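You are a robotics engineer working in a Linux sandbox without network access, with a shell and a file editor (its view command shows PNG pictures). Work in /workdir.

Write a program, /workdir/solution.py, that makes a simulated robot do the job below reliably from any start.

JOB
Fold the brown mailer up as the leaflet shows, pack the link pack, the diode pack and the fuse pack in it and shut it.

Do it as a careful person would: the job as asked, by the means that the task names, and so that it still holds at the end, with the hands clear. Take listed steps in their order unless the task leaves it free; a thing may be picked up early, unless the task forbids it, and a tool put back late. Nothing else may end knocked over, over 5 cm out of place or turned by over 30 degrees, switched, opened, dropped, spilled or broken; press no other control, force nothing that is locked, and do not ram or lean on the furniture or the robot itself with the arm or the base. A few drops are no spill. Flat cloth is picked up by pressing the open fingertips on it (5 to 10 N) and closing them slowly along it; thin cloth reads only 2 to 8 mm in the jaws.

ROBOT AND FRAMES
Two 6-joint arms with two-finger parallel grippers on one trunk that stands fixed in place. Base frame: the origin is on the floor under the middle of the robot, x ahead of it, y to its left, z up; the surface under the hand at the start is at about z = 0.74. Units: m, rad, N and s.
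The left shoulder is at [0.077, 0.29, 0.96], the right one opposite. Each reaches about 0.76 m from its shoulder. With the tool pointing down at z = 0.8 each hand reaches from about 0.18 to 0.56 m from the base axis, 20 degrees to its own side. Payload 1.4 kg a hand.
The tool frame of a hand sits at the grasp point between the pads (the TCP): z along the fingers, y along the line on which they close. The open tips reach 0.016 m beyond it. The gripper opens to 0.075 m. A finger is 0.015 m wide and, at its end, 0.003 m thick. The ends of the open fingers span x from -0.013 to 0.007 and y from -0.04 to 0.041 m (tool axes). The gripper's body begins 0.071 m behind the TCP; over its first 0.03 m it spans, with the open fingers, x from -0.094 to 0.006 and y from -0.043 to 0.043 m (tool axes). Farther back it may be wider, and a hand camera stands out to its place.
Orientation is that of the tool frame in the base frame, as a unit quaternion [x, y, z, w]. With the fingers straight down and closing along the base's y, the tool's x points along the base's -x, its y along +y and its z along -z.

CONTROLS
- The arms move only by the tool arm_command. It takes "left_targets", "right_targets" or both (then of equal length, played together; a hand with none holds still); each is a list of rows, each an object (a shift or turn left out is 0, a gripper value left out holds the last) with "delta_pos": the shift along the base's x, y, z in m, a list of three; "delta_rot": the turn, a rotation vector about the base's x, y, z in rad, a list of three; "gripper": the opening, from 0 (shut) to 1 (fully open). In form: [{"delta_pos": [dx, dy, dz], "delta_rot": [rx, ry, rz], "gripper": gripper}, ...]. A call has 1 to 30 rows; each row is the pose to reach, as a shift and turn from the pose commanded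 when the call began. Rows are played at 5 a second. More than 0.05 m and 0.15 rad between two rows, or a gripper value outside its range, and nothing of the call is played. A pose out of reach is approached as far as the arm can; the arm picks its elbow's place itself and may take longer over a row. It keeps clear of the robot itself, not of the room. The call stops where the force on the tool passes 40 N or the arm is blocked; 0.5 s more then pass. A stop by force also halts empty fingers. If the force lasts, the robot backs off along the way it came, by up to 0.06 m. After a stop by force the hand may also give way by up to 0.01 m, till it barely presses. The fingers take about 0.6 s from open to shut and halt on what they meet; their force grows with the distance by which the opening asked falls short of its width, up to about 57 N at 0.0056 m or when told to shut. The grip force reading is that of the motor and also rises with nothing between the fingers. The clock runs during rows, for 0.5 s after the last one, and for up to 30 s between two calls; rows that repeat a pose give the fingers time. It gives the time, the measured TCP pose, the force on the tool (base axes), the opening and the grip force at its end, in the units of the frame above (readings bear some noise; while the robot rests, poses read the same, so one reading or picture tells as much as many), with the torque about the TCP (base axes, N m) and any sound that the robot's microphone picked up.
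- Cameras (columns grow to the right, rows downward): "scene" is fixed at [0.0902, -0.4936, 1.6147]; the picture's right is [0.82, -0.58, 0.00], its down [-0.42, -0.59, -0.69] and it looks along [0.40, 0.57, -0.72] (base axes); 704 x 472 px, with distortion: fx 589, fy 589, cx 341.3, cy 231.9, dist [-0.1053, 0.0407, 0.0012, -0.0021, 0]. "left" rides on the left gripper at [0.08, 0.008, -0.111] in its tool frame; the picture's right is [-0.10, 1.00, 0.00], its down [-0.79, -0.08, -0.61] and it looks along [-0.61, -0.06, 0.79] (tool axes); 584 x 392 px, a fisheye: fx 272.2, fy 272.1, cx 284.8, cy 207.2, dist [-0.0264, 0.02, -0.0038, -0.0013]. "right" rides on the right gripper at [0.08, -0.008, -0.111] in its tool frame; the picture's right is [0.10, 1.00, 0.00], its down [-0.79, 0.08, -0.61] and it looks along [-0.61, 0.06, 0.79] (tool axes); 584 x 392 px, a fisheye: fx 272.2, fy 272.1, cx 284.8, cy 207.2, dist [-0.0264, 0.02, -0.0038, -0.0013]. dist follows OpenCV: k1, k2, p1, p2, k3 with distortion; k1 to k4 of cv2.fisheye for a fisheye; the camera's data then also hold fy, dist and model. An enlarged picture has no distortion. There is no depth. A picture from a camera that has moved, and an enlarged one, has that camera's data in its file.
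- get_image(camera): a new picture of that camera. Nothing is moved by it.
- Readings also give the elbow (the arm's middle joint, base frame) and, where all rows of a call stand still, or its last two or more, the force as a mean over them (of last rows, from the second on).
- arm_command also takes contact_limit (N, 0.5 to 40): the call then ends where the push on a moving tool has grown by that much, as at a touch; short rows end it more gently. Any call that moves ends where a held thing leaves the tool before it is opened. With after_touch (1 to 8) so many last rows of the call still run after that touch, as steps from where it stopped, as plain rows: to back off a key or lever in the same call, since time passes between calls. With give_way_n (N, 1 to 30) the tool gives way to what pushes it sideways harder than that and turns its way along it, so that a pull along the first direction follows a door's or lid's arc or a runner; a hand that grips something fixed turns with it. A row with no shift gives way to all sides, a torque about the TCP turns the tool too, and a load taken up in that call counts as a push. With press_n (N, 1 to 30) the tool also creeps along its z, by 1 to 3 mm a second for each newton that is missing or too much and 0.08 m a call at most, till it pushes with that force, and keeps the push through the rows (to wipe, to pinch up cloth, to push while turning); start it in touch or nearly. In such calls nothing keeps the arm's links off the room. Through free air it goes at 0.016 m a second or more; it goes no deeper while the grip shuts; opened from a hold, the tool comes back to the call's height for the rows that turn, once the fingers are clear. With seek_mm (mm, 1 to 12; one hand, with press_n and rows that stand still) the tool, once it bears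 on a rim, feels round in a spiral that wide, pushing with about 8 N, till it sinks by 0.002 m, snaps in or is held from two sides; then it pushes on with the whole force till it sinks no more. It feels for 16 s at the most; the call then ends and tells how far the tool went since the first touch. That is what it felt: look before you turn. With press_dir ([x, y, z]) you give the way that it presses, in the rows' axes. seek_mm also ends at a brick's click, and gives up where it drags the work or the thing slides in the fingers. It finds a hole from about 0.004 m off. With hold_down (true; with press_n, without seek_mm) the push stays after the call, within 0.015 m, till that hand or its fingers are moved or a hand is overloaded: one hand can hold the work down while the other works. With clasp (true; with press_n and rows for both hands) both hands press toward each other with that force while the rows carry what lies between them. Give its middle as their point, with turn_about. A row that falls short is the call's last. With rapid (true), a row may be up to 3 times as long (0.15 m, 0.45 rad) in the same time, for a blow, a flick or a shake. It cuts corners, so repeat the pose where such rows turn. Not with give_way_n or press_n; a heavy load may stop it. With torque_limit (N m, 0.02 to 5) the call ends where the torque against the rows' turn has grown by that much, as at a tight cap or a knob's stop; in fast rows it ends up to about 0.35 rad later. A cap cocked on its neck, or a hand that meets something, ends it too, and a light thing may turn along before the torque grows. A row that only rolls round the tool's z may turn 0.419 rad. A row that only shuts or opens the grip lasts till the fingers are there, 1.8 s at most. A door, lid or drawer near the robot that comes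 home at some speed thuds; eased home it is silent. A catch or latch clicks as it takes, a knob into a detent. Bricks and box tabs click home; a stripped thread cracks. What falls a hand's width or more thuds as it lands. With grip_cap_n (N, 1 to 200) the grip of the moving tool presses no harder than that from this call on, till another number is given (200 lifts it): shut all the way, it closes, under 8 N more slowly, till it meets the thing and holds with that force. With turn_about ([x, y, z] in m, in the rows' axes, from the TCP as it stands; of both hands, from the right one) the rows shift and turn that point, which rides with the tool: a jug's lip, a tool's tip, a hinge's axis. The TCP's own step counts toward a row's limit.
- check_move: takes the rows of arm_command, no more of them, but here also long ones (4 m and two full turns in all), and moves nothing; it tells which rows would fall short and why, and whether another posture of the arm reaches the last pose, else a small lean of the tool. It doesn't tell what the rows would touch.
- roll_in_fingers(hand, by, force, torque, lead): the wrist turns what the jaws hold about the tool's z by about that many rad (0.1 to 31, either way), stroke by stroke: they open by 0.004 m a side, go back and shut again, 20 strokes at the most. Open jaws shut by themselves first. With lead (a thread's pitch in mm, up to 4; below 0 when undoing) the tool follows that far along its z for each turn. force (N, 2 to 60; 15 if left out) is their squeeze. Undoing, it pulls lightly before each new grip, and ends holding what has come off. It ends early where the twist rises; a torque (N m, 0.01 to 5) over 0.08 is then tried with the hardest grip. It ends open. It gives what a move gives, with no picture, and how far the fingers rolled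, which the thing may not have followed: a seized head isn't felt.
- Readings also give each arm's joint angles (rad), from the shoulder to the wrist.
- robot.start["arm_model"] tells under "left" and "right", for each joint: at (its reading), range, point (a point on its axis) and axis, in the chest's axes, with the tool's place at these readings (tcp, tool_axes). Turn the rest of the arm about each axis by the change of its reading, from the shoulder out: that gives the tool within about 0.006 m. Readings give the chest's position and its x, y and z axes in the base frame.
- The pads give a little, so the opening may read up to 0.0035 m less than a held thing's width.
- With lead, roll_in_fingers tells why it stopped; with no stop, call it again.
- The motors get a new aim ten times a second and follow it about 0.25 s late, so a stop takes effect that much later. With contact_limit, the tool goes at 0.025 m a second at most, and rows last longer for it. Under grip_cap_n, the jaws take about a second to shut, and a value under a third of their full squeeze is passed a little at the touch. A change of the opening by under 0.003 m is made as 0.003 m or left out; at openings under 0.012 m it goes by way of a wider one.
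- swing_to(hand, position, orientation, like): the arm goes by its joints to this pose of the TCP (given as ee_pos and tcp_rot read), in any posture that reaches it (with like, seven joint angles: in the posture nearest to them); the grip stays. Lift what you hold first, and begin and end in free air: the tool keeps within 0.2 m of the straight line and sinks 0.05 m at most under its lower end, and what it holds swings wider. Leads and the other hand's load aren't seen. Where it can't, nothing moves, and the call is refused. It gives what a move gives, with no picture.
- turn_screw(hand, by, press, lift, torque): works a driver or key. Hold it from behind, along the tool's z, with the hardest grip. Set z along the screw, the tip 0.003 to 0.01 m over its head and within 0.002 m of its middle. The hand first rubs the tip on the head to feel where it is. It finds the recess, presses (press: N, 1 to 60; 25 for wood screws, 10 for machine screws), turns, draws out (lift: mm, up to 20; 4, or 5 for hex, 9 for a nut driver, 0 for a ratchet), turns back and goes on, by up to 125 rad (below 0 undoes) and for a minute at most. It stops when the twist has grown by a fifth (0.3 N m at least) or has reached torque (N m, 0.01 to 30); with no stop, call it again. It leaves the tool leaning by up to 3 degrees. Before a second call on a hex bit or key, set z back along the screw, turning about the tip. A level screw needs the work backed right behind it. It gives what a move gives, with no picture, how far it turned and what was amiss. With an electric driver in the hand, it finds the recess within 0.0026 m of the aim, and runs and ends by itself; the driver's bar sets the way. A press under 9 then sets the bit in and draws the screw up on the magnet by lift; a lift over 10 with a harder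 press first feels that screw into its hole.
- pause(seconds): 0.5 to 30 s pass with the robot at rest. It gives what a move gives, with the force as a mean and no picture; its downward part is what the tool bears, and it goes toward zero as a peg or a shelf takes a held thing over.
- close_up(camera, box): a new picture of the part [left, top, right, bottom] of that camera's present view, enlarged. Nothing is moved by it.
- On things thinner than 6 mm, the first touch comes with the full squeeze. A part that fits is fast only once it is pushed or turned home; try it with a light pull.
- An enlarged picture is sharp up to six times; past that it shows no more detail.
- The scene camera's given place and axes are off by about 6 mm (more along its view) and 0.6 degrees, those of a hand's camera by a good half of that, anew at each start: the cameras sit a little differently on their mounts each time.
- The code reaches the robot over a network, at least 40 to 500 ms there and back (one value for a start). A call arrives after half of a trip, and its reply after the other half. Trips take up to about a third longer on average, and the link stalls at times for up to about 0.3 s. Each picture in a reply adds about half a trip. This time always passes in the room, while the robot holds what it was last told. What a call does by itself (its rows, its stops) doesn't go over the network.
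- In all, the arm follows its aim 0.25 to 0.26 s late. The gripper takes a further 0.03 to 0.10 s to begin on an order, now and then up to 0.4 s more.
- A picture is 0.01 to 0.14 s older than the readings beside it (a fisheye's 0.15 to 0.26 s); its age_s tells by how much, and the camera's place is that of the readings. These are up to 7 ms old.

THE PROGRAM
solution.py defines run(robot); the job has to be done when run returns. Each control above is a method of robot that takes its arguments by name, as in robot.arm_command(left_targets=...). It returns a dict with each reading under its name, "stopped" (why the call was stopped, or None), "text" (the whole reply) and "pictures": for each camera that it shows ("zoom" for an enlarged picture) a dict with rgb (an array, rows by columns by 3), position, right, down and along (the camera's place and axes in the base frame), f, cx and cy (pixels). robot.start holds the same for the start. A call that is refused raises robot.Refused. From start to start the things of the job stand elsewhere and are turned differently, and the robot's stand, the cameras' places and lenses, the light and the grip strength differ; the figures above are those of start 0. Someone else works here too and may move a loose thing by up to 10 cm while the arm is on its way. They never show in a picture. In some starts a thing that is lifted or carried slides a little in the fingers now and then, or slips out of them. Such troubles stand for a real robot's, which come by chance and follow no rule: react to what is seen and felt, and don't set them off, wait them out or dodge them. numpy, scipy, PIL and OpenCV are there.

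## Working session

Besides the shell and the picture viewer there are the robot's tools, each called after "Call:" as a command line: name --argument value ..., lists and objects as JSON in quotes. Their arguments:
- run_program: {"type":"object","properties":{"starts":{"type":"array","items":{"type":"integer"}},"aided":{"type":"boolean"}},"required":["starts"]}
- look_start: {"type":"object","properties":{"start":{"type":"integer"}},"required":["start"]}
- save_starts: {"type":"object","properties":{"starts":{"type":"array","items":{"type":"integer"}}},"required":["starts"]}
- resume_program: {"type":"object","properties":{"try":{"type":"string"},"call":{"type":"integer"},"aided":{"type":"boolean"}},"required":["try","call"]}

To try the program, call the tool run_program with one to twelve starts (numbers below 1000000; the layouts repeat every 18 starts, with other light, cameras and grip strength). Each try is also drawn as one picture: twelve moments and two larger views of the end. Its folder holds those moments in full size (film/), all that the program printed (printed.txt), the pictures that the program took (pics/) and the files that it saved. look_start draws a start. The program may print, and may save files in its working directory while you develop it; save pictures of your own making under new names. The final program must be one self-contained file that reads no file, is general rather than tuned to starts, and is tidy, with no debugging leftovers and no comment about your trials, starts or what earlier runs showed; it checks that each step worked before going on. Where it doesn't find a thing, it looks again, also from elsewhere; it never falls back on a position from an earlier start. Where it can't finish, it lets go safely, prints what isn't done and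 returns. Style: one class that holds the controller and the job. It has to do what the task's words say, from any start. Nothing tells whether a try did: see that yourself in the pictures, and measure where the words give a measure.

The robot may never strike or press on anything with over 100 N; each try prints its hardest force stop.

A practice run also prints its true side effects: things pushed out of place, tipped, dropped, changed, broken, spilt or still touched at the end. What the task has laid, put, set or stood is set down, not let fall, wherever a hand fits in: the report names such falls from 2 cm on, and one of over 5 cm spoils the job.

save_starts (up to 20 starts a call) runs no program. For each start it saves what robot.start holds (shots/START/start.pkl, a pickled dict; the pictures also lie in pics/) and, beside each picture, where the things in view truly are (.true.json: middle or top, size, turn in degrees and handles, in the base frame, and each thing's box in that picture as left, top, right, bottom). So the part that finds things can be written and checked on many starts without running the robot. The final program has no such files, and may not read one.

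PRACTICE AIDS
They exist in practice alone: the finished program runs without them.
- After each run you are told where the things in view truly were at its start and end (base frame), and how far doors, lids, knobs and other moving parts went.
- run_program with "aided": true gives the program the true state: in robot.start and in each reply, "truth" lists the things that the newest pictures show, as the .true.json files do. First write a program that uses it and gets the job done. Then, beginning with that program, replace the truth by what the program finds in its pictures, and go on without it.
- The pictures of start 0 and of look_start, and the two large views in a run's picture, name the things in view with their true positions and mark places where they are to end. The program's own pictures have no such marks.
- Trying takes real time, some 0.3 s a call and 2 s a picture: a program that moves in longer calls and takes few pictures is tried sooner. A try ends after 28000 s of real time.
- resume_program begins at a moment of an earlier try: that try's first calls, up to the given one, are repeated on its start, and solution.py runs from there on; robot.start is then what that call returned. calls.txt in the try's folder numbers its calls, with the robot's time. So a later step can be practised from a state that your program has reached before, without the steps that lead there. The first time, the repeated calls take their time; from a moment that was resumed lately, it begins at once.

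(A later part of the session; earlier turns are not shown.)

```bash
cd /workdir; cat src/g_fold.py
```

```text
    # ------------------------------------------------------------------ folding

    def grip(self, hand, T):
        """Shuts the jaws on a panel's faces."""
        self.move({hand: (T, 0)}, hold=3, grip_cap_n=200)
        if self.gap(hand) < .0007:
            raise RuntimeError('the grip missed the card')

    def pin(self, hand, T, force, gap=0.):
        """Holds the floor down with the fingertips."""
        self.move({hand: [(shifted(T, z=.03), gap), shifted(T, z=.008), shifted(T, z=.004), (T, gap, -2 * Z),
                          (T, gap, -force * Z)]}, step=.02, grip_cap_n=20)

    def unpin(self, hand):
        T = self.aimed(hand)
        self.move({hand: [(T, None, SLACK), shifted(T, z=.085)]}, step=.03, angle=.13)

    def withdraw(self, hand):
        """Lets go and backs a hand out along its fingers and up."""
        T = self.here(hand)
        gap = min(JAWS, max(.025, self.gap(hand) + .012))
        self.move({hand: [(T, gap, SLACK)] * 4 + [backed(T, .03), shifted(backed(T, .04), z=.06)]}, step=.015, hold=2)

    def off_site(self, site):
        """How far the mailer's flap ends lie from where they would be at this site."""
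        ends = [[0, .2, 0], [0, -.2, 0]]
        return np.linalg.norm(apply(self.mailer(), ends) - apply(site, ends), axis=1).max()

    def bring(self):
        """Draws the blank to the work site with the fingertips of both hands."""
        for _ in range(5):
            if self.off_site(self.site) < .012:
                return
            start, self.frame = self.mailer(), pose([0, 0, TABLE])
            x = .088 if min(start[0, 3], self.site[0, 3]) < .36 else 0
            points = {hand: [apply(invert(self.frame) @ T, [x, k * .135, CARD]) * [1, k, 1] for T in (start, self.site)]
                      for hand, k in SIGN.items()}
            keys = {hand: upright(first, 0, 5) for hand, (first, _) in points.items()}
            self.travel({hand: (shifted(T, z=.07), 0) for hand, T in keys.items()}, hold=2)
            self.locate([self.view(hand) for hand in HANDS], {})
            if self.off_site(start) < .008:
                self.frame = pose([0, 0, TABLE])
                shifts = {hand: last - first + .003 * unit(last - first) for hand, (first, last) in points.items()}
                self.drag(keys, shifts, 9, 5)
                self.state[PLACE] = place_of(self.site)
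                self.look(*HANDS)
        raise RuntimeError('the blank would not slide into reach')

    def pinch_up(self, hand, toe, outward, width, turned, roll):
        """Sets one fingertip down behind a crease, takes the panel's edge with the other and rolls the panel up."""
        toe, side = np.array(toe), -np.sign(upright(toe, *turned)[:3, 1] @ outward)
        edge = toe @ outward + width

        def rolled(angle, gap=JAWS):
            R = turn(np.cross(outward, Z), angle)
            return pose(toe - R @ toe, R) @ upright(toe, *turned, finger_tip(side, gap + .002))

        self.travel({hand: (shifted(rolled(4), z=.04), JAWS)})
        self.move({hand: shifted(rolled(4), z=.008)})
        self.move({hand: [(rolled(4), JAWS, -2 * Z)] * 2 + [(rolled(4), JAWS, -14 * Z)]}, step=.004)
        toe[:2] = self.tip(hand, finger_tip(side, JAWS + .002))[:2]
        width = edge - toe @ outward
        gap = min(JAWS, width + .009)
        self.move({hand: [(rolled(4, gap), gap)] * 2 + [(rolled(-2.5, gap), gap, -22 * Z)]}, hold=1, grip_cap_n=20)
        self.move({hand: (rolled(-2.5, width), 0)}, hold=4, grip_cap_n=10)
        self.move({hand: [rolled(angle, self.gap(hand)) for angle in np.linspace(0, roll, 5)]}, hold=3)
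        self.move({hand: [(rolled(roll), JAWS, -10 * Z)] * 3 + [(rolled(30), JAWS, SLACK), shifted(rolled(24), z=.006),
                                                               shifted(rolled(24), z=.045)]}, step=.02)

    def lift_flap(self, hand):
        self.pinch_up(hand, [-.008, .171, CARD], Y, .0665, (0, 10, 0), 48)
        self.look(hand, expected={f'{hand} inner': 20})

    def lift_front(self):
        self.pinch_up(RIGHT, [-.052, .06, CARD], -X, .069, (-90, 0, -20), 44)
        self.look(RIGHT, expected={'front': 17})

    def raise_front(self):
        """Bends the front wall far over, so that it springs back to upright."""
        lean = np.interp(self.mailer()[0, 3], [.34, .37], [2, 20])
        start = shifted(front_push(17, lean)[0], -.013)
        holder = upright([.04, .045, CARD], -90, 0, -36)
        self.travel({RIGHT: (shifted(start, z=.06), JAWS), LEFT: (shifted(holder, z=.06), .0225)})
        self.pin(LEFT, holder, 25, .0225)
        self.move({RIGHT: creeping(start)}, step=.02)
        self.move({RIGHT: [front_push(angle, lean) for angle in (17, 30, 45, 60, 75, 90, 105, 120)]}, step=.007)
        for last, angle in ((120, 137), (137, 151), (151, 151)):
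            force = turn(Y, angle - last) @ self.needed_force(RIGHT) + turn(Y, angle) @ Z * .08 * (angle - last)
            self.move({RIGHT: (front_push(angle)[0], .045, force * min(1, 13 / np.linalg.norm(force)))}, .006, hold=1)
        self.wait(10)
        easing = [(*front_push(angle)[:2], share * front_push(angle)[2])
                  for angle, share in ((135, .6), (120, .4), (100, .1), (75, 0))]
        self.move({RIGHT: easing + [shifted(backed(easing[-1][0], .04), z=.01)]}, step=.015)
        self.unpin(LEFT)
        self.look(*HANDS, expected={'front': 88, 'left front ear': -14, 'right front ear': -14})

    def raise_back(self):
        """Lifts the blank by its front wall, takes the right wing and stands the back wall and lid up by it."""
        fork, holder = wing_fork(), upright([-.008, 0, CARD], -90, 10, -16)
        self.travel({RIGHT: (shifted(fork, 0, .06, .06), .06), LEFT: (shifted(front_grip(), z=.05), .045)})
        self.move({LEFT: front_grip()}, step=.025)
        self.grip(LEFT, front_grip())
        self.move({LEFT: [front_grip(5), front_grip(17)],
                   RIGHT: [shifted(fork, 0, .06, .03), shifted(fork, 0, .055, .005)]}, step=.015, hold=1)
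        self.move({RIGHT: fork}, step=.015)
        raised = [wing_grip(12, 27, .178, .11, 86), wing_grip(27, 22, .178, .11, 100)]
        self.move({LEFT: [front_grip(8.5), front_grip()], RIGHT: raised}, step=.015, hold=1)
        self.grip(RIGHT, raised[-1])
        self.move({LEFT: [(front_grip(), .0225)] * 3 + [shifted(front_grip(), z=.045), (shifted(holder, z=.085), 0)]},
                  step=.025, hold=2)
        self.locate([self.view(LEFT)], {'back': 20, 'lid': 8, 'right wing': 24})
        self.pin(LEFT, holder, 16)
        tip = self.tip(RIGHT)
        at = (.0565 + np.hypot(tip[0] - .0565, tip[2]), .092 + (tip[1] - .092) / np.cos(22 * DEG), 100)
        keys = [(wing_grip(back, wing, *at), 0, turn(Y, -back) @ [-.5, 0, .7 + .012 * back])
                for back, wing in ((40, 20), (60, 15), (80, 8))]
        self.move({RIGHT: keys + [(wing_grip(82, 7, *at), 0, [-2, 0, -12])]}, hold=1)
        self.unpin(LEFT)
        self.travel({LEFT: upright([-.04, .2, .12], -60, 10, -25)})
        self.holder = (RIGHT, wing_grip(87, 4, *at), np.array([-2.5, 0, -18]))
        self.steady()
        self.look(LEFT, expected={'back': 86, 'lid': 2, 'right wing': 4})
        self.steady()

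    def steady(self):
        """Has the holding hand press the mailer on the table, where the mailer now is."""
        hand, T, push = self.holder
        self.move({hand: (T, 0, push)}, hold=1)

    def shift_tray(self):
        """Moves the mailer, by its front wall and its lid, to where its sides can be reached."""
        site = on_table(TRAY_X, self.site[1, 3], 0)
        if self.off_site(site) < .014:
            return
        shift, (_, T, _) = invert(self.mailer()) @ site, self.holder
        self.travel({LEFT: (shifted(front_grip(), z=.05), .045)})
        self.move({LEFT: front_grip()}, step=.025)
        self.grip(LEFT, front_grip())
        self.move({LEFT: [front_grip(), shift @ front_grip()],
                   RIGHT: [(T, 0, [-1, 0, -2]), sided(RIGHT, shift) @ T]}, step=.008, hold=1)
        self.state[PLACE] = place_of(site)
        self.frame = self.site = site
        self.steady()
        self.move({LEFT: [(front_grip(), .0225)] * 3 + [shifted(front_grip(), z=.06)]}, step=.025)
        self.look(LEFT)
        self.steady()

    def fold_back_ear(self, hand):
        def key(angle, effort=1.):
            T, axes = back_ear_push(angle)
            return T, 0, effort * axes[:, 2] * (.4 + .016 * angle)

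        start = key(-24)[0]
        self.travel({hand: (shifted(start, -.01, .045, .05), 0)})
        self.move({hand: [shifted(start, 0, .03, .02), start]}, step=.025)
        self.move({hand: [key(angle) for angle in np.linspace(-10, 135, 10)]}, step=.01, angle=.12, hold=15)
        self.move({hand: [key(120, .4), key(95, 0), key(70, 0), shifted(key(70)[0], 0, .05, .06)]}, step=.02, angle=.14)
        self.look(hand, expected={f'{hand} back ear': 77})

    def fold_front_ear(self, hand):
        T = front_ear_grip(32)[0]
        start = shifted(T, *apply(front_ear_grip(-8)[0], TIP) - apply(T, TIP))
        self.travel({hand: (shifted(start, z=.06), .041)})
        self.move({hand: start}, step=.02)
        self.move({hand: [(start, .015), (blend(start, T, .5), 0), T]}, hold=2, grip_cap_n=200)
        self.move({hand: [front_ear_grip(angle) for angle in np.linspace(40, 150, 7)]}, angle=.13, hold=20)
        end = front_ear_grip(88, 0)
        self.move({hand: [front_ear_grip(120, .4), end] + [(end[0], .019)] * 2 + [shifted(end[0], z=.045)]},
                  step=.02, angle=.14)
        self.look(hand, expected={f'{hand} front ear': 85})

    def take_hold(self, hand, T, push):
        """Grips the mailer at a pose, presses it down and has the other hand let go."""
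        self.grip(hand, T)
        before, self.holder = self.holder, (hand, T, np.array(push))
        keys = {hand: (T, 0, push)}
        if before:
            keys[before[0]] = (self.aimed(before[0]), 0, SLACK)
        self.move(keys)
        if before:
            self.release(*before[:2])
            self.look(before[0])
            self.steady()

    def release(self, hand, held):
        """Opens a holding hand and takes it off the lid or the front wall."""
        T, on_lid = self.aimed(hand), apply(held, TIP)[0] > 0
        self.move({hand: [(T, 0, SLACK)] + [(T, .035)] * 3 + [shifted(T, 0, .055 * on_lid, .08)]}, step=.025)

    def take_lid(self, hand):
        T = wing_grip(87, 0, .162, .083, 122)
        self.travel({hand: [(shifted(T, -.04, .06, .09), .045), shifted(T, 0, .055, .08)]})
        self.move({hand: [backed(T, .02), T]}, step=.025)
        self.take_hold(hand, T, [-2.5, 0, -18])

    def roll_side(self, hand):
        """Raises a side wall by its flap and rolls the flap over the ears."""
        start = shifted(flap_edge_push(0, 21, 22, .016), y=.011)
        self.travel({hand: (shifted(start, 0, -.005, .05), 0)})
        self.move({hand: [shifted(start, z=.015), start]}, step=.015)
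        keys = [(flap_edge_push(*at), 0, [0, -1.4, .7]) for at in ((0, 22, 23, .016), (8, 38, 25, .018), (22, 58, 28, .02))]
        keys += [flap_face_push(*at) for at in ((40, 82, .044, 32, 0, 1.1), (58, 106, .042, 34, .02, 1.2))]
        self.move({hand: keys}, step=.01)
        self.move({hand: [flap_face_push(76, 130, .042, 30, .06, 1.2), flap_face_push(88, 152, .043, 26, JAWS, 1.3)]}, .01)
        self.move({hand: flap_pinch(175, .036, 26)}, step=.006, hold=2, grip_cap_n=12)
        self.move({hand: flap_pinch(192, .036, 24)}, step=.004)
        self.lock_side(hand)

    def lock_side(self, hand):
        """Pinches the inner wall against the outer one and presses them down till the tabs click."""
        self.move({hand: [flap_pinch(208, .036, 22), flap_pinch(220, .037, 19), flap_pinch(232, .038, 15)]},
                  step=.004, grip_cap_n=12)
        T, _, force = flap_pinch(255, .041, 4)
        self.move({hand: (T, .0165, force)}, step=.006)
        clicked = False
        for squeeze in (12, 14, 16):
            self.move({hand: palm_press(.026, 0, 0)}, hold=4, grip_cap_n=squeeze)
            if self.gap(hand) > .022:
                raise RuntimeError('the inner wall caught on an ear')
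            for force in (10, 16, 21):
                self.move({hand: palm_press(.011, 0, force)}, step=.006, hold=2)
                clicked = 'click' in self.reading['text']
                if clicked:
                    break
            if clicked:
                break
        self.move({hand: palm_press(.008, .018, 19)}, hold=4)
        T = palm_press(.012, 0, 0)[0]
        self.move({hand: [(T, .026, SLACK), shifted(T, z=.02), shifted(T, z=.085)]}, step=.025, hold=1)
        self.look(hand, expected={f'{hand} {name}': 90 for name in ('outer', 'top', 'inner', 'front ear', 'back ear')})

    def let_go(self):
        (hand, T, _), self.holder = self.holder, None
        self.release(hand, T)
        self.look(hand)

    def sweep(self, hand, push_at, force_at, stages, seconds, holder_push=None):
        """Pushes a flap through its arc in stages, correcting for how far the fingertips trail at each."""
        lead = np.zeros(3)
        for stage, (first, last) in enumerate(zip(stages, stages[1:]), 2):
            angles = np.linspace(first, last, int((last - first) / 14) + 2)[1:]
            keys = {hand: [(shifted(T, *axes @ lead), 0, axes[:, 2] * force_at(angle))
                           for angle, (T, axes) in zip(angles, map(push_at, angles))]}
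            if holder_push:
                other, T, push = self.holder
                keys[other] = [(T, 0, push + holder_push(angle)) for angle in angles]
            self.move(keys, step=.011, angle=.12, hold=int(5 * seconds) * (last == stages[-1]))
            T, axes = push_at(last)
            lead = np.clip(lead + .8 * axes.T @ (apply(T, TIP) - self.tip(hand)), -.015, .015)

    def ease_off(self, hand, push_at, forces, away):
        """Lets a flap spring back against the fingertips and takes them away."""
        keys = [(push_at(angle)[0], 0, push_at(angle)[1][:, 2] * force) for angle, force in forces]
        self.move({hand: keys + [shifted(keys[-1][0], *away)]}, step=.02, angle=.14)

    def take_lid_high(self, hand):
        steep, T = (wing_grip(88, 0, .188, .081, heading) for heading in (130, 116))
        self.travel({hand: [(shifted(steep, -.08, .09, .04), .045), shifted(steep, 0, .085, .04)]})
        self.move({hand: [backed(T, .02), T]}, step=.025)
        self.take_hold(hand, T, [0, 0, -12])

    def take_front(self, hand):
        T = upright([-.0565, .062, .044], -90, 0, -36)
        self.travel({hand: (shifted(T, z=.06), .034)})
        self.move({hand: T}, step=.02)
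        self.take_hold(hand, T, [0, 0, -8])

    def fold_tuck(self, hand):
        start = shifted(tuck_push(0)[0], .022)
        self.travel({hand: [(shifted(start, -.05, .12), 0), shifted(start, 0, .09, .01)]})
        self.move({hand: start}, step=.025)
        self.sweep(hand, tuck_push, lambda angle: np.interp(angle, [0, 15, 45, 90, 130], [.6, 1.9, 3, 3.9, 4.6]),
                   (0, 40, 75, 105, 126, 126), 5, lambda angle: np.interp(angle, [0, 20, 60, 120], [0, 2, 2.5, 0]) * X)
        self.ease_off(hand, tuck_push, ((105, 1.5), (80, 0), (55, 0)), (-.01, .115, 0))
        self.look(hand, expected={'tuck': 78})

    def fold_wing(self, hand):
        def push_at(angle):
            return wing_push(angle, lid_give)

        lid_give = 0 if apply(self.holder[1], TIP)[0] > 0 else 8
        start = shifted(push_at(0)[0], .018)
        self.travel({hand: (shifted(start, 0, .04, .03), 0)})
        self.move({hand: start}, step=.025)
        self.sweep(hand, push_at, lambda angle: .5 + .015 * angle, (0, 70, 125, 155), 3.5)
        self.ease_off(hand, push_at, ((130, .8), (100, 0), (70, 0)), (-.03, .05, .02))
        self.look(hand, expected={f'{hand} wing': 90})

    def shut(self, hand):
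        """Pinches the tuck flap to the lid, leads it in behind the front wall and presses the lid down."""
        lead = np.zeros(3)

        def stage(keys, gain=.8, **options):
            self.move({hand: [(shifted(T, *lead), gap, push) for T, gap, push in keys]}, **options)
            lead[:] = np.clip(lead + gain * (apply(keys[-1][0], TIP) - self.tip(hand)), -.015, .015)

        start, gap, _ = tuck_pinch(0, 66, .042, -5, 40, 0, .06)
        self.travel({hand: [(shifted(start, -.05, .04, .03), gap), shifted(start, z=.015)]})
        stage([tuck_pinch(0, 80, .042, -5, 40, 0, .058), tuck_pinch(3, 97, .04, -5, 39, 1, .054),
               tuck_pinch(6, 110, .038, -5, 38, 1.5, .046)], step=.007, grip_cap_n=14)
        stage([tuck_pinch(9, 118, .037, -5, 37, 1.5), tuck_pinch(13, 122, .036, -5, 36, 2)], step=.006, hold=1)
        stage([tuck_pinch(24, 122, .036, -3, 30, 2), tuck_pinch(36, 122, .036, 5, 24, 2)], step=.009)
        stage([tuck_pinch(46, 122, .036, 15, 20, 1.5), tuck_pinch(56, 121, .036, 24, 18, 1.5)], step=.009)
        stage([tuck_pinch(68, 118, .036, 32, 18, 1.5)], gain=.5, step=.008)
        stage([lid_press(69, 26, 2, .032, .046), lid_press(71, 15, 2.5, .028, .055), lid_press(75, 4, 3, .026, .06)],
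              gain=0, step=.006)
        stage([lid_press(83, -4, 4, .025, .06), lid_press(92, -8, 6, .024, .06), lid_press(92, -8, 10, .024, .06)],
              step=.008, hold=2)
        self.wait(12)
        self.unpin(hand)
        self.look(*HANDS, expected={'lid': 90, 'tuck': 90, 'left wing': 90, 'right wing': 90})

    # ------------------------------------------------------------------ the job

    def until_bent(self, crease, angle, step, *arguments):
        """Repeats a step till the crease is seen to stay bent by this angle."""
        for _ in range(3):
            if self.bend(crease) >= angle:
                return
            step(*arguments)
        if self.bend(crease) < angle:
            raise RuntimeError(f'the {crease} would not stay folded')

    def fold_ears(self, hand):
        self.until_bent(f'{hand} back ear', 60, self.fold_back_ear, hand)
        self.until_bent(f'{hand} front ear', 60, self.fold_front_ear, hand)

    def steps(self):
        return [('find the blank', [self.survey]),
                ('make room', [self.clear_site]),
                ('bring the blank', [self.bring]),
                ('lift the left flap', [self.until_bent, 'left inner', 12, self.lift_flap, LEFT]),
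                ('lift the right flap', [self.until_bent, 'right inner', 12, self.lift_flap, RIGHT]),
                ('lift the front', [self.until_bent, 'front', 12, self.lift_front]),
                ('raise the front', [self.until_bent, 'front', 75, self.raise_front]),
                ('raise the back', [self.raise_back]),
                ('shift', [self.shift_tray]),
                ('left ears', [self.fold_ears, LEFT]),
                ('take lid left', [self.take_lid, LEFT]),
                ('right ears', [self.fold_ears, RIGHT]),
                ('right side', [self.until_bent, 'right top', 60, self.roll_side, RIGHT]),
                ('take lid right', [self.take_lid, RIGHT]),
                ('left ears again', [self.fold_ears, LEFT]),
                ('left side', [self.until_bent, 'left top', 60, self.roll_side, LEFT]),
                ('let go', [self.let_go]),
                *((f'pack the {name}', [self.pack, name]) for name in PACKS),
                ('take lid high', [self.take_lid_high, LEFT]),
                ('tuck', [self.until_bent, 'tuck', 50, self.fold_tuck, RIGHT]),
                ('right wing', [self.until_bent, 'right wing', 60, self.fold_wing, RIGHT]),
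                ('take front', [self.take_front, RIGHT]),
                ('left wing', [self.until_bent, 'left wing', 60, self.fold_wing, LEFT]),
                ('let go front', [self.let_go]),
                ('shut', [self.shut, LEFT])]

    def run(self):
        steps = self.steps()
        for done, (name, (step, *arguments)) in enumerate(steps):
            try:
                step(*arguments)
            except (RuntimeError, self.robot.Refused) as error:
                print(f'Stopped: {error}. Not done: ' + ', '.join(name for name, _ in steps[done:]))
                return


def run(robot):
    Job(robot).run()
```

```bash
cd /workdir; cat dev/harness.py dev/mk.py dev/ed.py dev/lg.sh dev/vis.py; ls dev runs | head -150
```

```text
# ======================================================================= development harness
import pickle, time, traceback, sys, base64, zlib
TRUE = {'front wall': 'front', 'back wall': 'back', 'lid': 'lid', 'tuck flap': 'tuck'}
for _h in HANDS:
    TRUE.update({f'{_h} {a}': f'{_h} {b}' for a, b in {'front ear': 'front ear', 'back ear': 'back ear', 'outer wall': 'outer', 'wall top': 'top', 'inner wall': 'inner', 'lid wing': 'wing'}.items()})
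ABBR = {c: (''.join(w[0] for w in c.split()) if ' ' in c else c) for c in CREASES}
LOG = open('log.txt', 'a')
def log(*a): print(*a, file=LOG, flush=True)
def mm(v): return '(' + ','.join(f'{1000 * x:.0f}' for x in v) + ')'
class Link:
    def __init__(s, robot):
        s.robot, s.n, s.truth, s.when, s.pic, s.tt, s.t = robot, 0, {}, {}, None, 0, 0; s.note(robot.start); s.start, s.Refused = robot.start, robot.Refused
    def note(s, r):
        s.t = r.get('t', s.t)
        for t in r.get('truth') or []: n = t['name'].replace('brown mailer ', ''); s.truth[n] = t; s.when[n] = s.n
    def __getattr__(s, k):
        f = getattr(s.robot, k)
        def call(**kw):
            s.n += 1; r = f(**kw); s.note(r)
            if k == 'get_image': s.pic = r['pictures'][kw['camera']]
            return r
        return call
class Dbg(Job):
    G = None; nv = 0; step = ''; depth = 0; flags = ()
    def angles(s, age=0): L = s.robot; return {c: L.truth[n]['now'] for n, c in TRUE.items() if n in L.truth and L.when[n] >= L.n - age}
    def raw_true(s): m = s.robot.truth['brown mailer']; return on_table(*m['centre'][:2], m['yaw'] + 90) @ pose([-.0012, 0, 0])
    def true_frame(s): return s.G @ s.raw_true()
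    def aided(s): return 'brown mailer' in s.robot.truth and s.G is not None
    def state_text(s):
        if not s.aided(): return ''
        d = place_of(invert(s.mailer()) @ s.true_frame()); tilt = s.robot.truth['brown mailer'].get('tilt')
        moved = ''; seen = s.__dict__.setdefault('packseen', {})
        for n in PACKS:
            t = s.robot.truth.get(n)
            if t and n in seen and np.linalg.norm(np.subtract(t['centre'], seen[n])) > .003: moved += f" [{n[:4]}{mm(t['centre'])}{t['yaw']:.0f},{t.get('tilt')}]"
            if t and (n not in seen or moved): seen[n] = t['centre']
        return moved + f' box{mm(d[:2])}{d[2]:.0f}' + (f' tilt{tilt}' if tilt else '') + ' ' + ' '.join(f'{ABBR[c]}={a:.0f}' for c, a in s.angles().items() if abs(a) > .5)
    def move(s, keys, *a, **k):
        f = sys._getframe(1)
        while f.f_code.co_name in ('travel', 'move'): f = f.f_back
        try: Job.move(s, keys, *a, **k); stop = ''
        except RuntimeError as e: stop = ' STOP ' + str(e)[:160]; raise
        finally:
            txt = ' '.join(f"{h[0].upper()}{mm(s.tip(h))}e{mm(s.tip(h) - apply(s.aimed(h), TIP))}g{1000 * s.gap(h):.1f}f{np.round(np.array(s.reading[h + '_contact_force']) @ s.own_axes(h)).astype(int).tolist()}".replace(' ', '') for h in keys)
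            heard = re.search(r'heard: [^\n]*', s.reading['text'])
            log(f"  {s.robot.n} t{s.robot.t:.0f} {f.f_code.co_name} {txt}{s.state_text()}{' ' + heard[0] if heard else ''}{locals().get('stop', ' CRASH')}")
    def view(s, h):
        v = Job.view(s, h); s.nv += 1; v['n'] = s.nv; L = s.robot
        pickle.dump(dict({k: v[k] for k in ('hand', 'mount', 'joints', 'n')}, picture=L.pic, truth=dict(L.truth), angles=s.angles(10 ** 6), fresh=s.angles(), state=s.state.copy(), G=s.G, step=s.step, call=L.n,
                         arms={h: s.true_joints(h) for h in HANDS}, gaps={h: s.gap(h) for h in HANDS}), open(f'v{s.nv:03d}.pkl', 'wb'))
        return v
    def survey(s):
        Job.survey(s)
        if 'brown mailer' in s.robot.truth: s.G = s.mailer() @ invert(s.raw_true())
        log('  survey', np.round(s.state[PLACE], 3), {n: p and np.round(p[:3], 3).tolist() for n, p in s.packs.items()})
        pickle.dump(dict(state=s.state, obstacles=s.obstacles, walls=s.walls, packs=s.packs, G=s.G), open('survey.pkl', 'wb'))
    def choose_site(s): Job.choose_site(s); log('  site', np.round(place_of(s.site), 3))
    def slide(s, name, *a):
        log('  slide', name, np.round(s.packs[name][:3], 3), a[0], np.round(a[2], 3)); Job.slide(s, name, *a); s.pack_text(name)
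    def pack_text(s, name):
        t = s.robot.truth.get(name); p = s.packs[name]
        log('  pack', name, p and np.round(p[:3], 3), 'true', t and s.aided() and (np.round(apply(s.G, t['centre']), 3), t['yaw'], t.get('tilt'), mm(apply(invert(s.raw_true()), t['centre']))))
    def hover(s, hand, name, *a): T = Job.hover(s, hand, name, *a); s.pack_text(name); return T
    def carry(s, hand, name, *a): Job.carry(s, hand, name, *a); s.pack_text(name)
    def locate(s, views, expected, *a, **k):
        before = s.state.copy(); t0 = time.process_time(); err = None
        try: Job.locate(s, views, expected, *a, **k)
        except RuntimeError as e: err = e
        pickle.dump(dict(views=[v['n'] for v in views], expected=expected, before=before, after=s.state.copy(), step=s.step), open(f'loc{views[0]["n"]:03d}.pkl', 'wb'))
        txt = f'  LOC v{views[0]["n"]} {np.round(s.state[PLACE], 3)} {time.process_time() - t0:.1f}s' + (f' ERR {err}' if err else '')
        if s.aided():
            d = place_of(invert(s.mailer()) @ s.true_frame()); A = s.angles(len(views)); bad = np.hypot(*d[:2]) > .004 or abs(d[2]) > 1.6
            txt += f' off{mm(d[:2])}{d[2]:.1f}' + (' BAD' if bad else '') + ' ' + ' '.join(f'{ABBR[c]}={a:.0f}/{s.bend(c):.0f}' + '!' * int(abs(a - s.bend(c)) > 6) for c, a in A.items() if abs(a - s.bend(c)) > 3 or c in expected)
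            if HELP:
                err = None
                if bad: s.state[PLACE] = place_of(s.true_frame())
                for c, a in A.items():
                    if abs(a - s.bend(c)) > 6: s.state[BENDS][CREASES.index(c)] = a
                s.frame = s.mailer()
        else: txt += ' ' + ' '.join(f'{ABBR[c]}={s.bend(c):.0f}' for c in CREASES if abs(s.bend(c)) > 3)
        log(txt)
        if err: raise err
    def look(s, *hands, **k):
        Job.look(s, *hands, **k)
        if EXTRA:
            for h in hands: EXTRA(s, h)
    def steps(s):
        def wrap(i, name, step, *a):
            s.step = name; L = s.robot; log(f'== {i} {name} call {L.n} t {L.t:.0f}')
            pickle.dump(dict(job={k: v for k, v in s.__dict__.items() if k != 'robot'} | {'reading': {k: v for k, v in s.reading.items() if k not in ('pictures', 'truth', 'arm_model')}}, link=(L.n, L.truth, L.when), i=i), open(f'state{i:02d}.pkl', 'wb'))
            step(*a)
        return [(name, [wrap, i, name, *call]) for i, (name, call) in enumerate(Job.steps(s)) if FIRST <= i <= LAST]
def run(robot):
    link = Link(robot)
    if STATE:
        j = Dbg.__new__(Dbg); j.__dict__.update(STATE['job']); j.robot = link; link.n, link.truth, link.when = STATE['link']
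    else: j = Dbg(link)
    try: MAIN(j)
    except Exception: log(traceback.format_exc()); print(traceback.format_exc()[-600:])
    log('END', j.step, link.n, link.t, j.state_text()); print('END', j.step, link.n, round(link.t), j.state_text())
STATE, FIRST, LAST, HELP, EXTRA, MAIN = None, 0, 99, True, None, lambda j: j.run()
#!/usr/bin/env python3
"""mk.py [RUN STEP] [NAME=value ...] [extra.py] : solution.py = src + harness"""
import sys,glob,pickle,base64,zlib
src=''.join(open(f).read() for f in sorted(glob.glob('/workdir/src/*.py')))+open('/workdir/dev/harness.py').read()
pos=[a for a in sys.argv[1:] if '=' not in a and not a.endswith('.py')]
if pos:
    f=glob.glob(f'/workdir/runs/{pos[0]}*/state{int(pos[1]):02d}.pkl')[0]; raw=open(f,'rb').read(); st=pickle.loads(raw)
    src+=f"STATE=pickle.loads(zlib.decompress(base64.b64decode({base64.b64encode(zlib.compress(raw))!r}))); FIRST={st['i']}\n"; print('try',f.split('/')[-2],'call',st['link'][0])
for a in sys.argv[1:]:
    if a.endswith('.py'): src+=open(a).read()
    elif '=' in a: src+=a+'\n'
open('/workdir/solution.py','w').write(src); compile(src,'solution.py','exec')
def sub(f,a,b):
    f='/workdir/src/'+{'a':'a_geometry','b':'b_vision','c':'c_poses','d':'d_control','e':'e_seeing','f':'f_packs','g':'g_fold'}[f]+'.py' if len(f)==1 else f
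    s=open(f).read(); assert s.count(a)==1,(f,a[:80],s.count(a)); open(f,'w').write(s.replace(a,b))
#!/bin/sh
# lg.sh RUN_startN from_step to_step [all]
awk -v a=$2 -v b=$3 '/^== /{on=($2>=a&&$2<=b)} on' /workdir/runs/$1*/log.txt | { [ -n "$4" ] && cat || grep -v " rest \| survey [LR]"; } | cut -c1-${W:-200}
import sys,glob,pickle,time
exec(open('/workdir/src/a_geometry.py').read()); exec(open('/workdir/src/b_vision.py').read())
from PIL import Image
np.set_printoptions(precision=4,suppress=True,linewidth=200)
def load(f):
    d=pickle.load(open(f,'rb')); return dict(d,**prepare(d['picture']))
def truth(views,name='brown mailer'):
    for v in views[::-1]:
        for t in v['truth'] or []:
            if t['name']==name: return t
def tplace(views): t=truth(views); return np.array([*t['centre'][:2],t['yaw']+90])
def draw(view,state,reach=3,scale=1):
    cam=camera_of(view,state)[0]; base=on_table(*state[PLACE]); F={n:base@f for n,f in panel_frames(dict(zip(CREASES,state[BENDS]))).items()}
    P,A,O=silhouette(F,cam[:3,3]); out,_,found,seen=find_edges(view,cam,P,A,reach); im=cv2.resize(view['picture']['rgb'],None,fx=scale,fy=scale,interpolation=cv2.INTER_CUBIC)
    for u,o,f,s in zip((project(view['lens'],cam,P)+.5)*scale-.5,out,found,seen): cv2.circle(im,tuple(np.round(u).astype(int).tolist()),1,(80,80,255) if not s else (0,255,0) if f and abs(o)<2 else (255,0,0),-1)
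    return im
def sheet(ims,cols,name='m1'):
    ims=list(ims); ims+=[ims[0]*0]*(-len(ims)%cols); Image.fromarray(np.vstack([np.hstack(ims[i:i+cols]) for i in range(0,len(ims),cols)])).save(f'/workdir/pics/{name}.png')
SPREAD=np.r_[.03,.03,6,np.full(len(CREASES),.5),ARM_SPREAD,ARM_SPREAD]
def tstate(v,state=None):
    s=(v['state'] if state is None else state).copy(); m=v['truth']['brown mailer']
    s[PLACE]=place_of(v['G']@on_table(*m['centre'][:2],m['yaw']+90)@pose([-.0012,0,0]))
    for c,a in v['angles'].items(): s[BENDS][CREASES.index(c)]=a
    return s
def V(run,n): return load(glob.glob(f'/workdir/runs/{run}*/v{n:03d}.pkl')[0])
dev:
an1.py
an2.py
b.sh
cal0.py
cal_0.py
cal_4.py
chain.py
chain_ok.py
core.py
design.py
dry.py
dry2.py
dry3.py
e1.py
e10.py
e11.py
e12.py
e13.py
e14.py
e15.py
e16.py
e17.py
e18.py
e19.py
e2.py
e20.py
e21.py
e22.py
e23.py
e24.py
e25.py
e26.py
e27.py
e28.py
e29.py
e3.py
e30.py
e31.py
e32.py
e4.py
e5.py
e6.py
e7.py
e8.py
e9.py
ed.py
flat.py
harness.py
lay.py
lg.sh
lib.py
mk.py
mont.py
p.sh
plan.py
r.py
rect.py
shape.py
st.py
steps.py
top.py
vis.py

runs:
002_start0
003_start10
004_start10
005_start0
005_start4
006_start0
007_start0
008_start0
009_start0
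010_start0
011_start0
012_start0
013_start0
014_start0
015_start0
016_start4
017_start4
018_start0
019_start4
020_start4
021_start4
022_start0
023_start0
024_start0
025_start0
026_start0
027_start0
028_start0
029_start0
030_start0
031_start0
032_start0
033_start0
034_start0
035_start0
036_start0
037_start0
038_start0
039_start0
040_start0
041_start0
042_start0
043_start0
044_start0
045_start0
046_start0
047_start0
048_start0
049_start0
050_start0
051_start0
052_start0
053_start1
053_start12
053_start15
053_start17
053_start2
053_start5
053_start8
053_start9
054_start5
055_start1
055_start12
055_start15
055_start2
056_start2
057_start5
058_start5
059_start3
060_start3
061_start3
062_start12
062_start3
062_start5
063_start3
```

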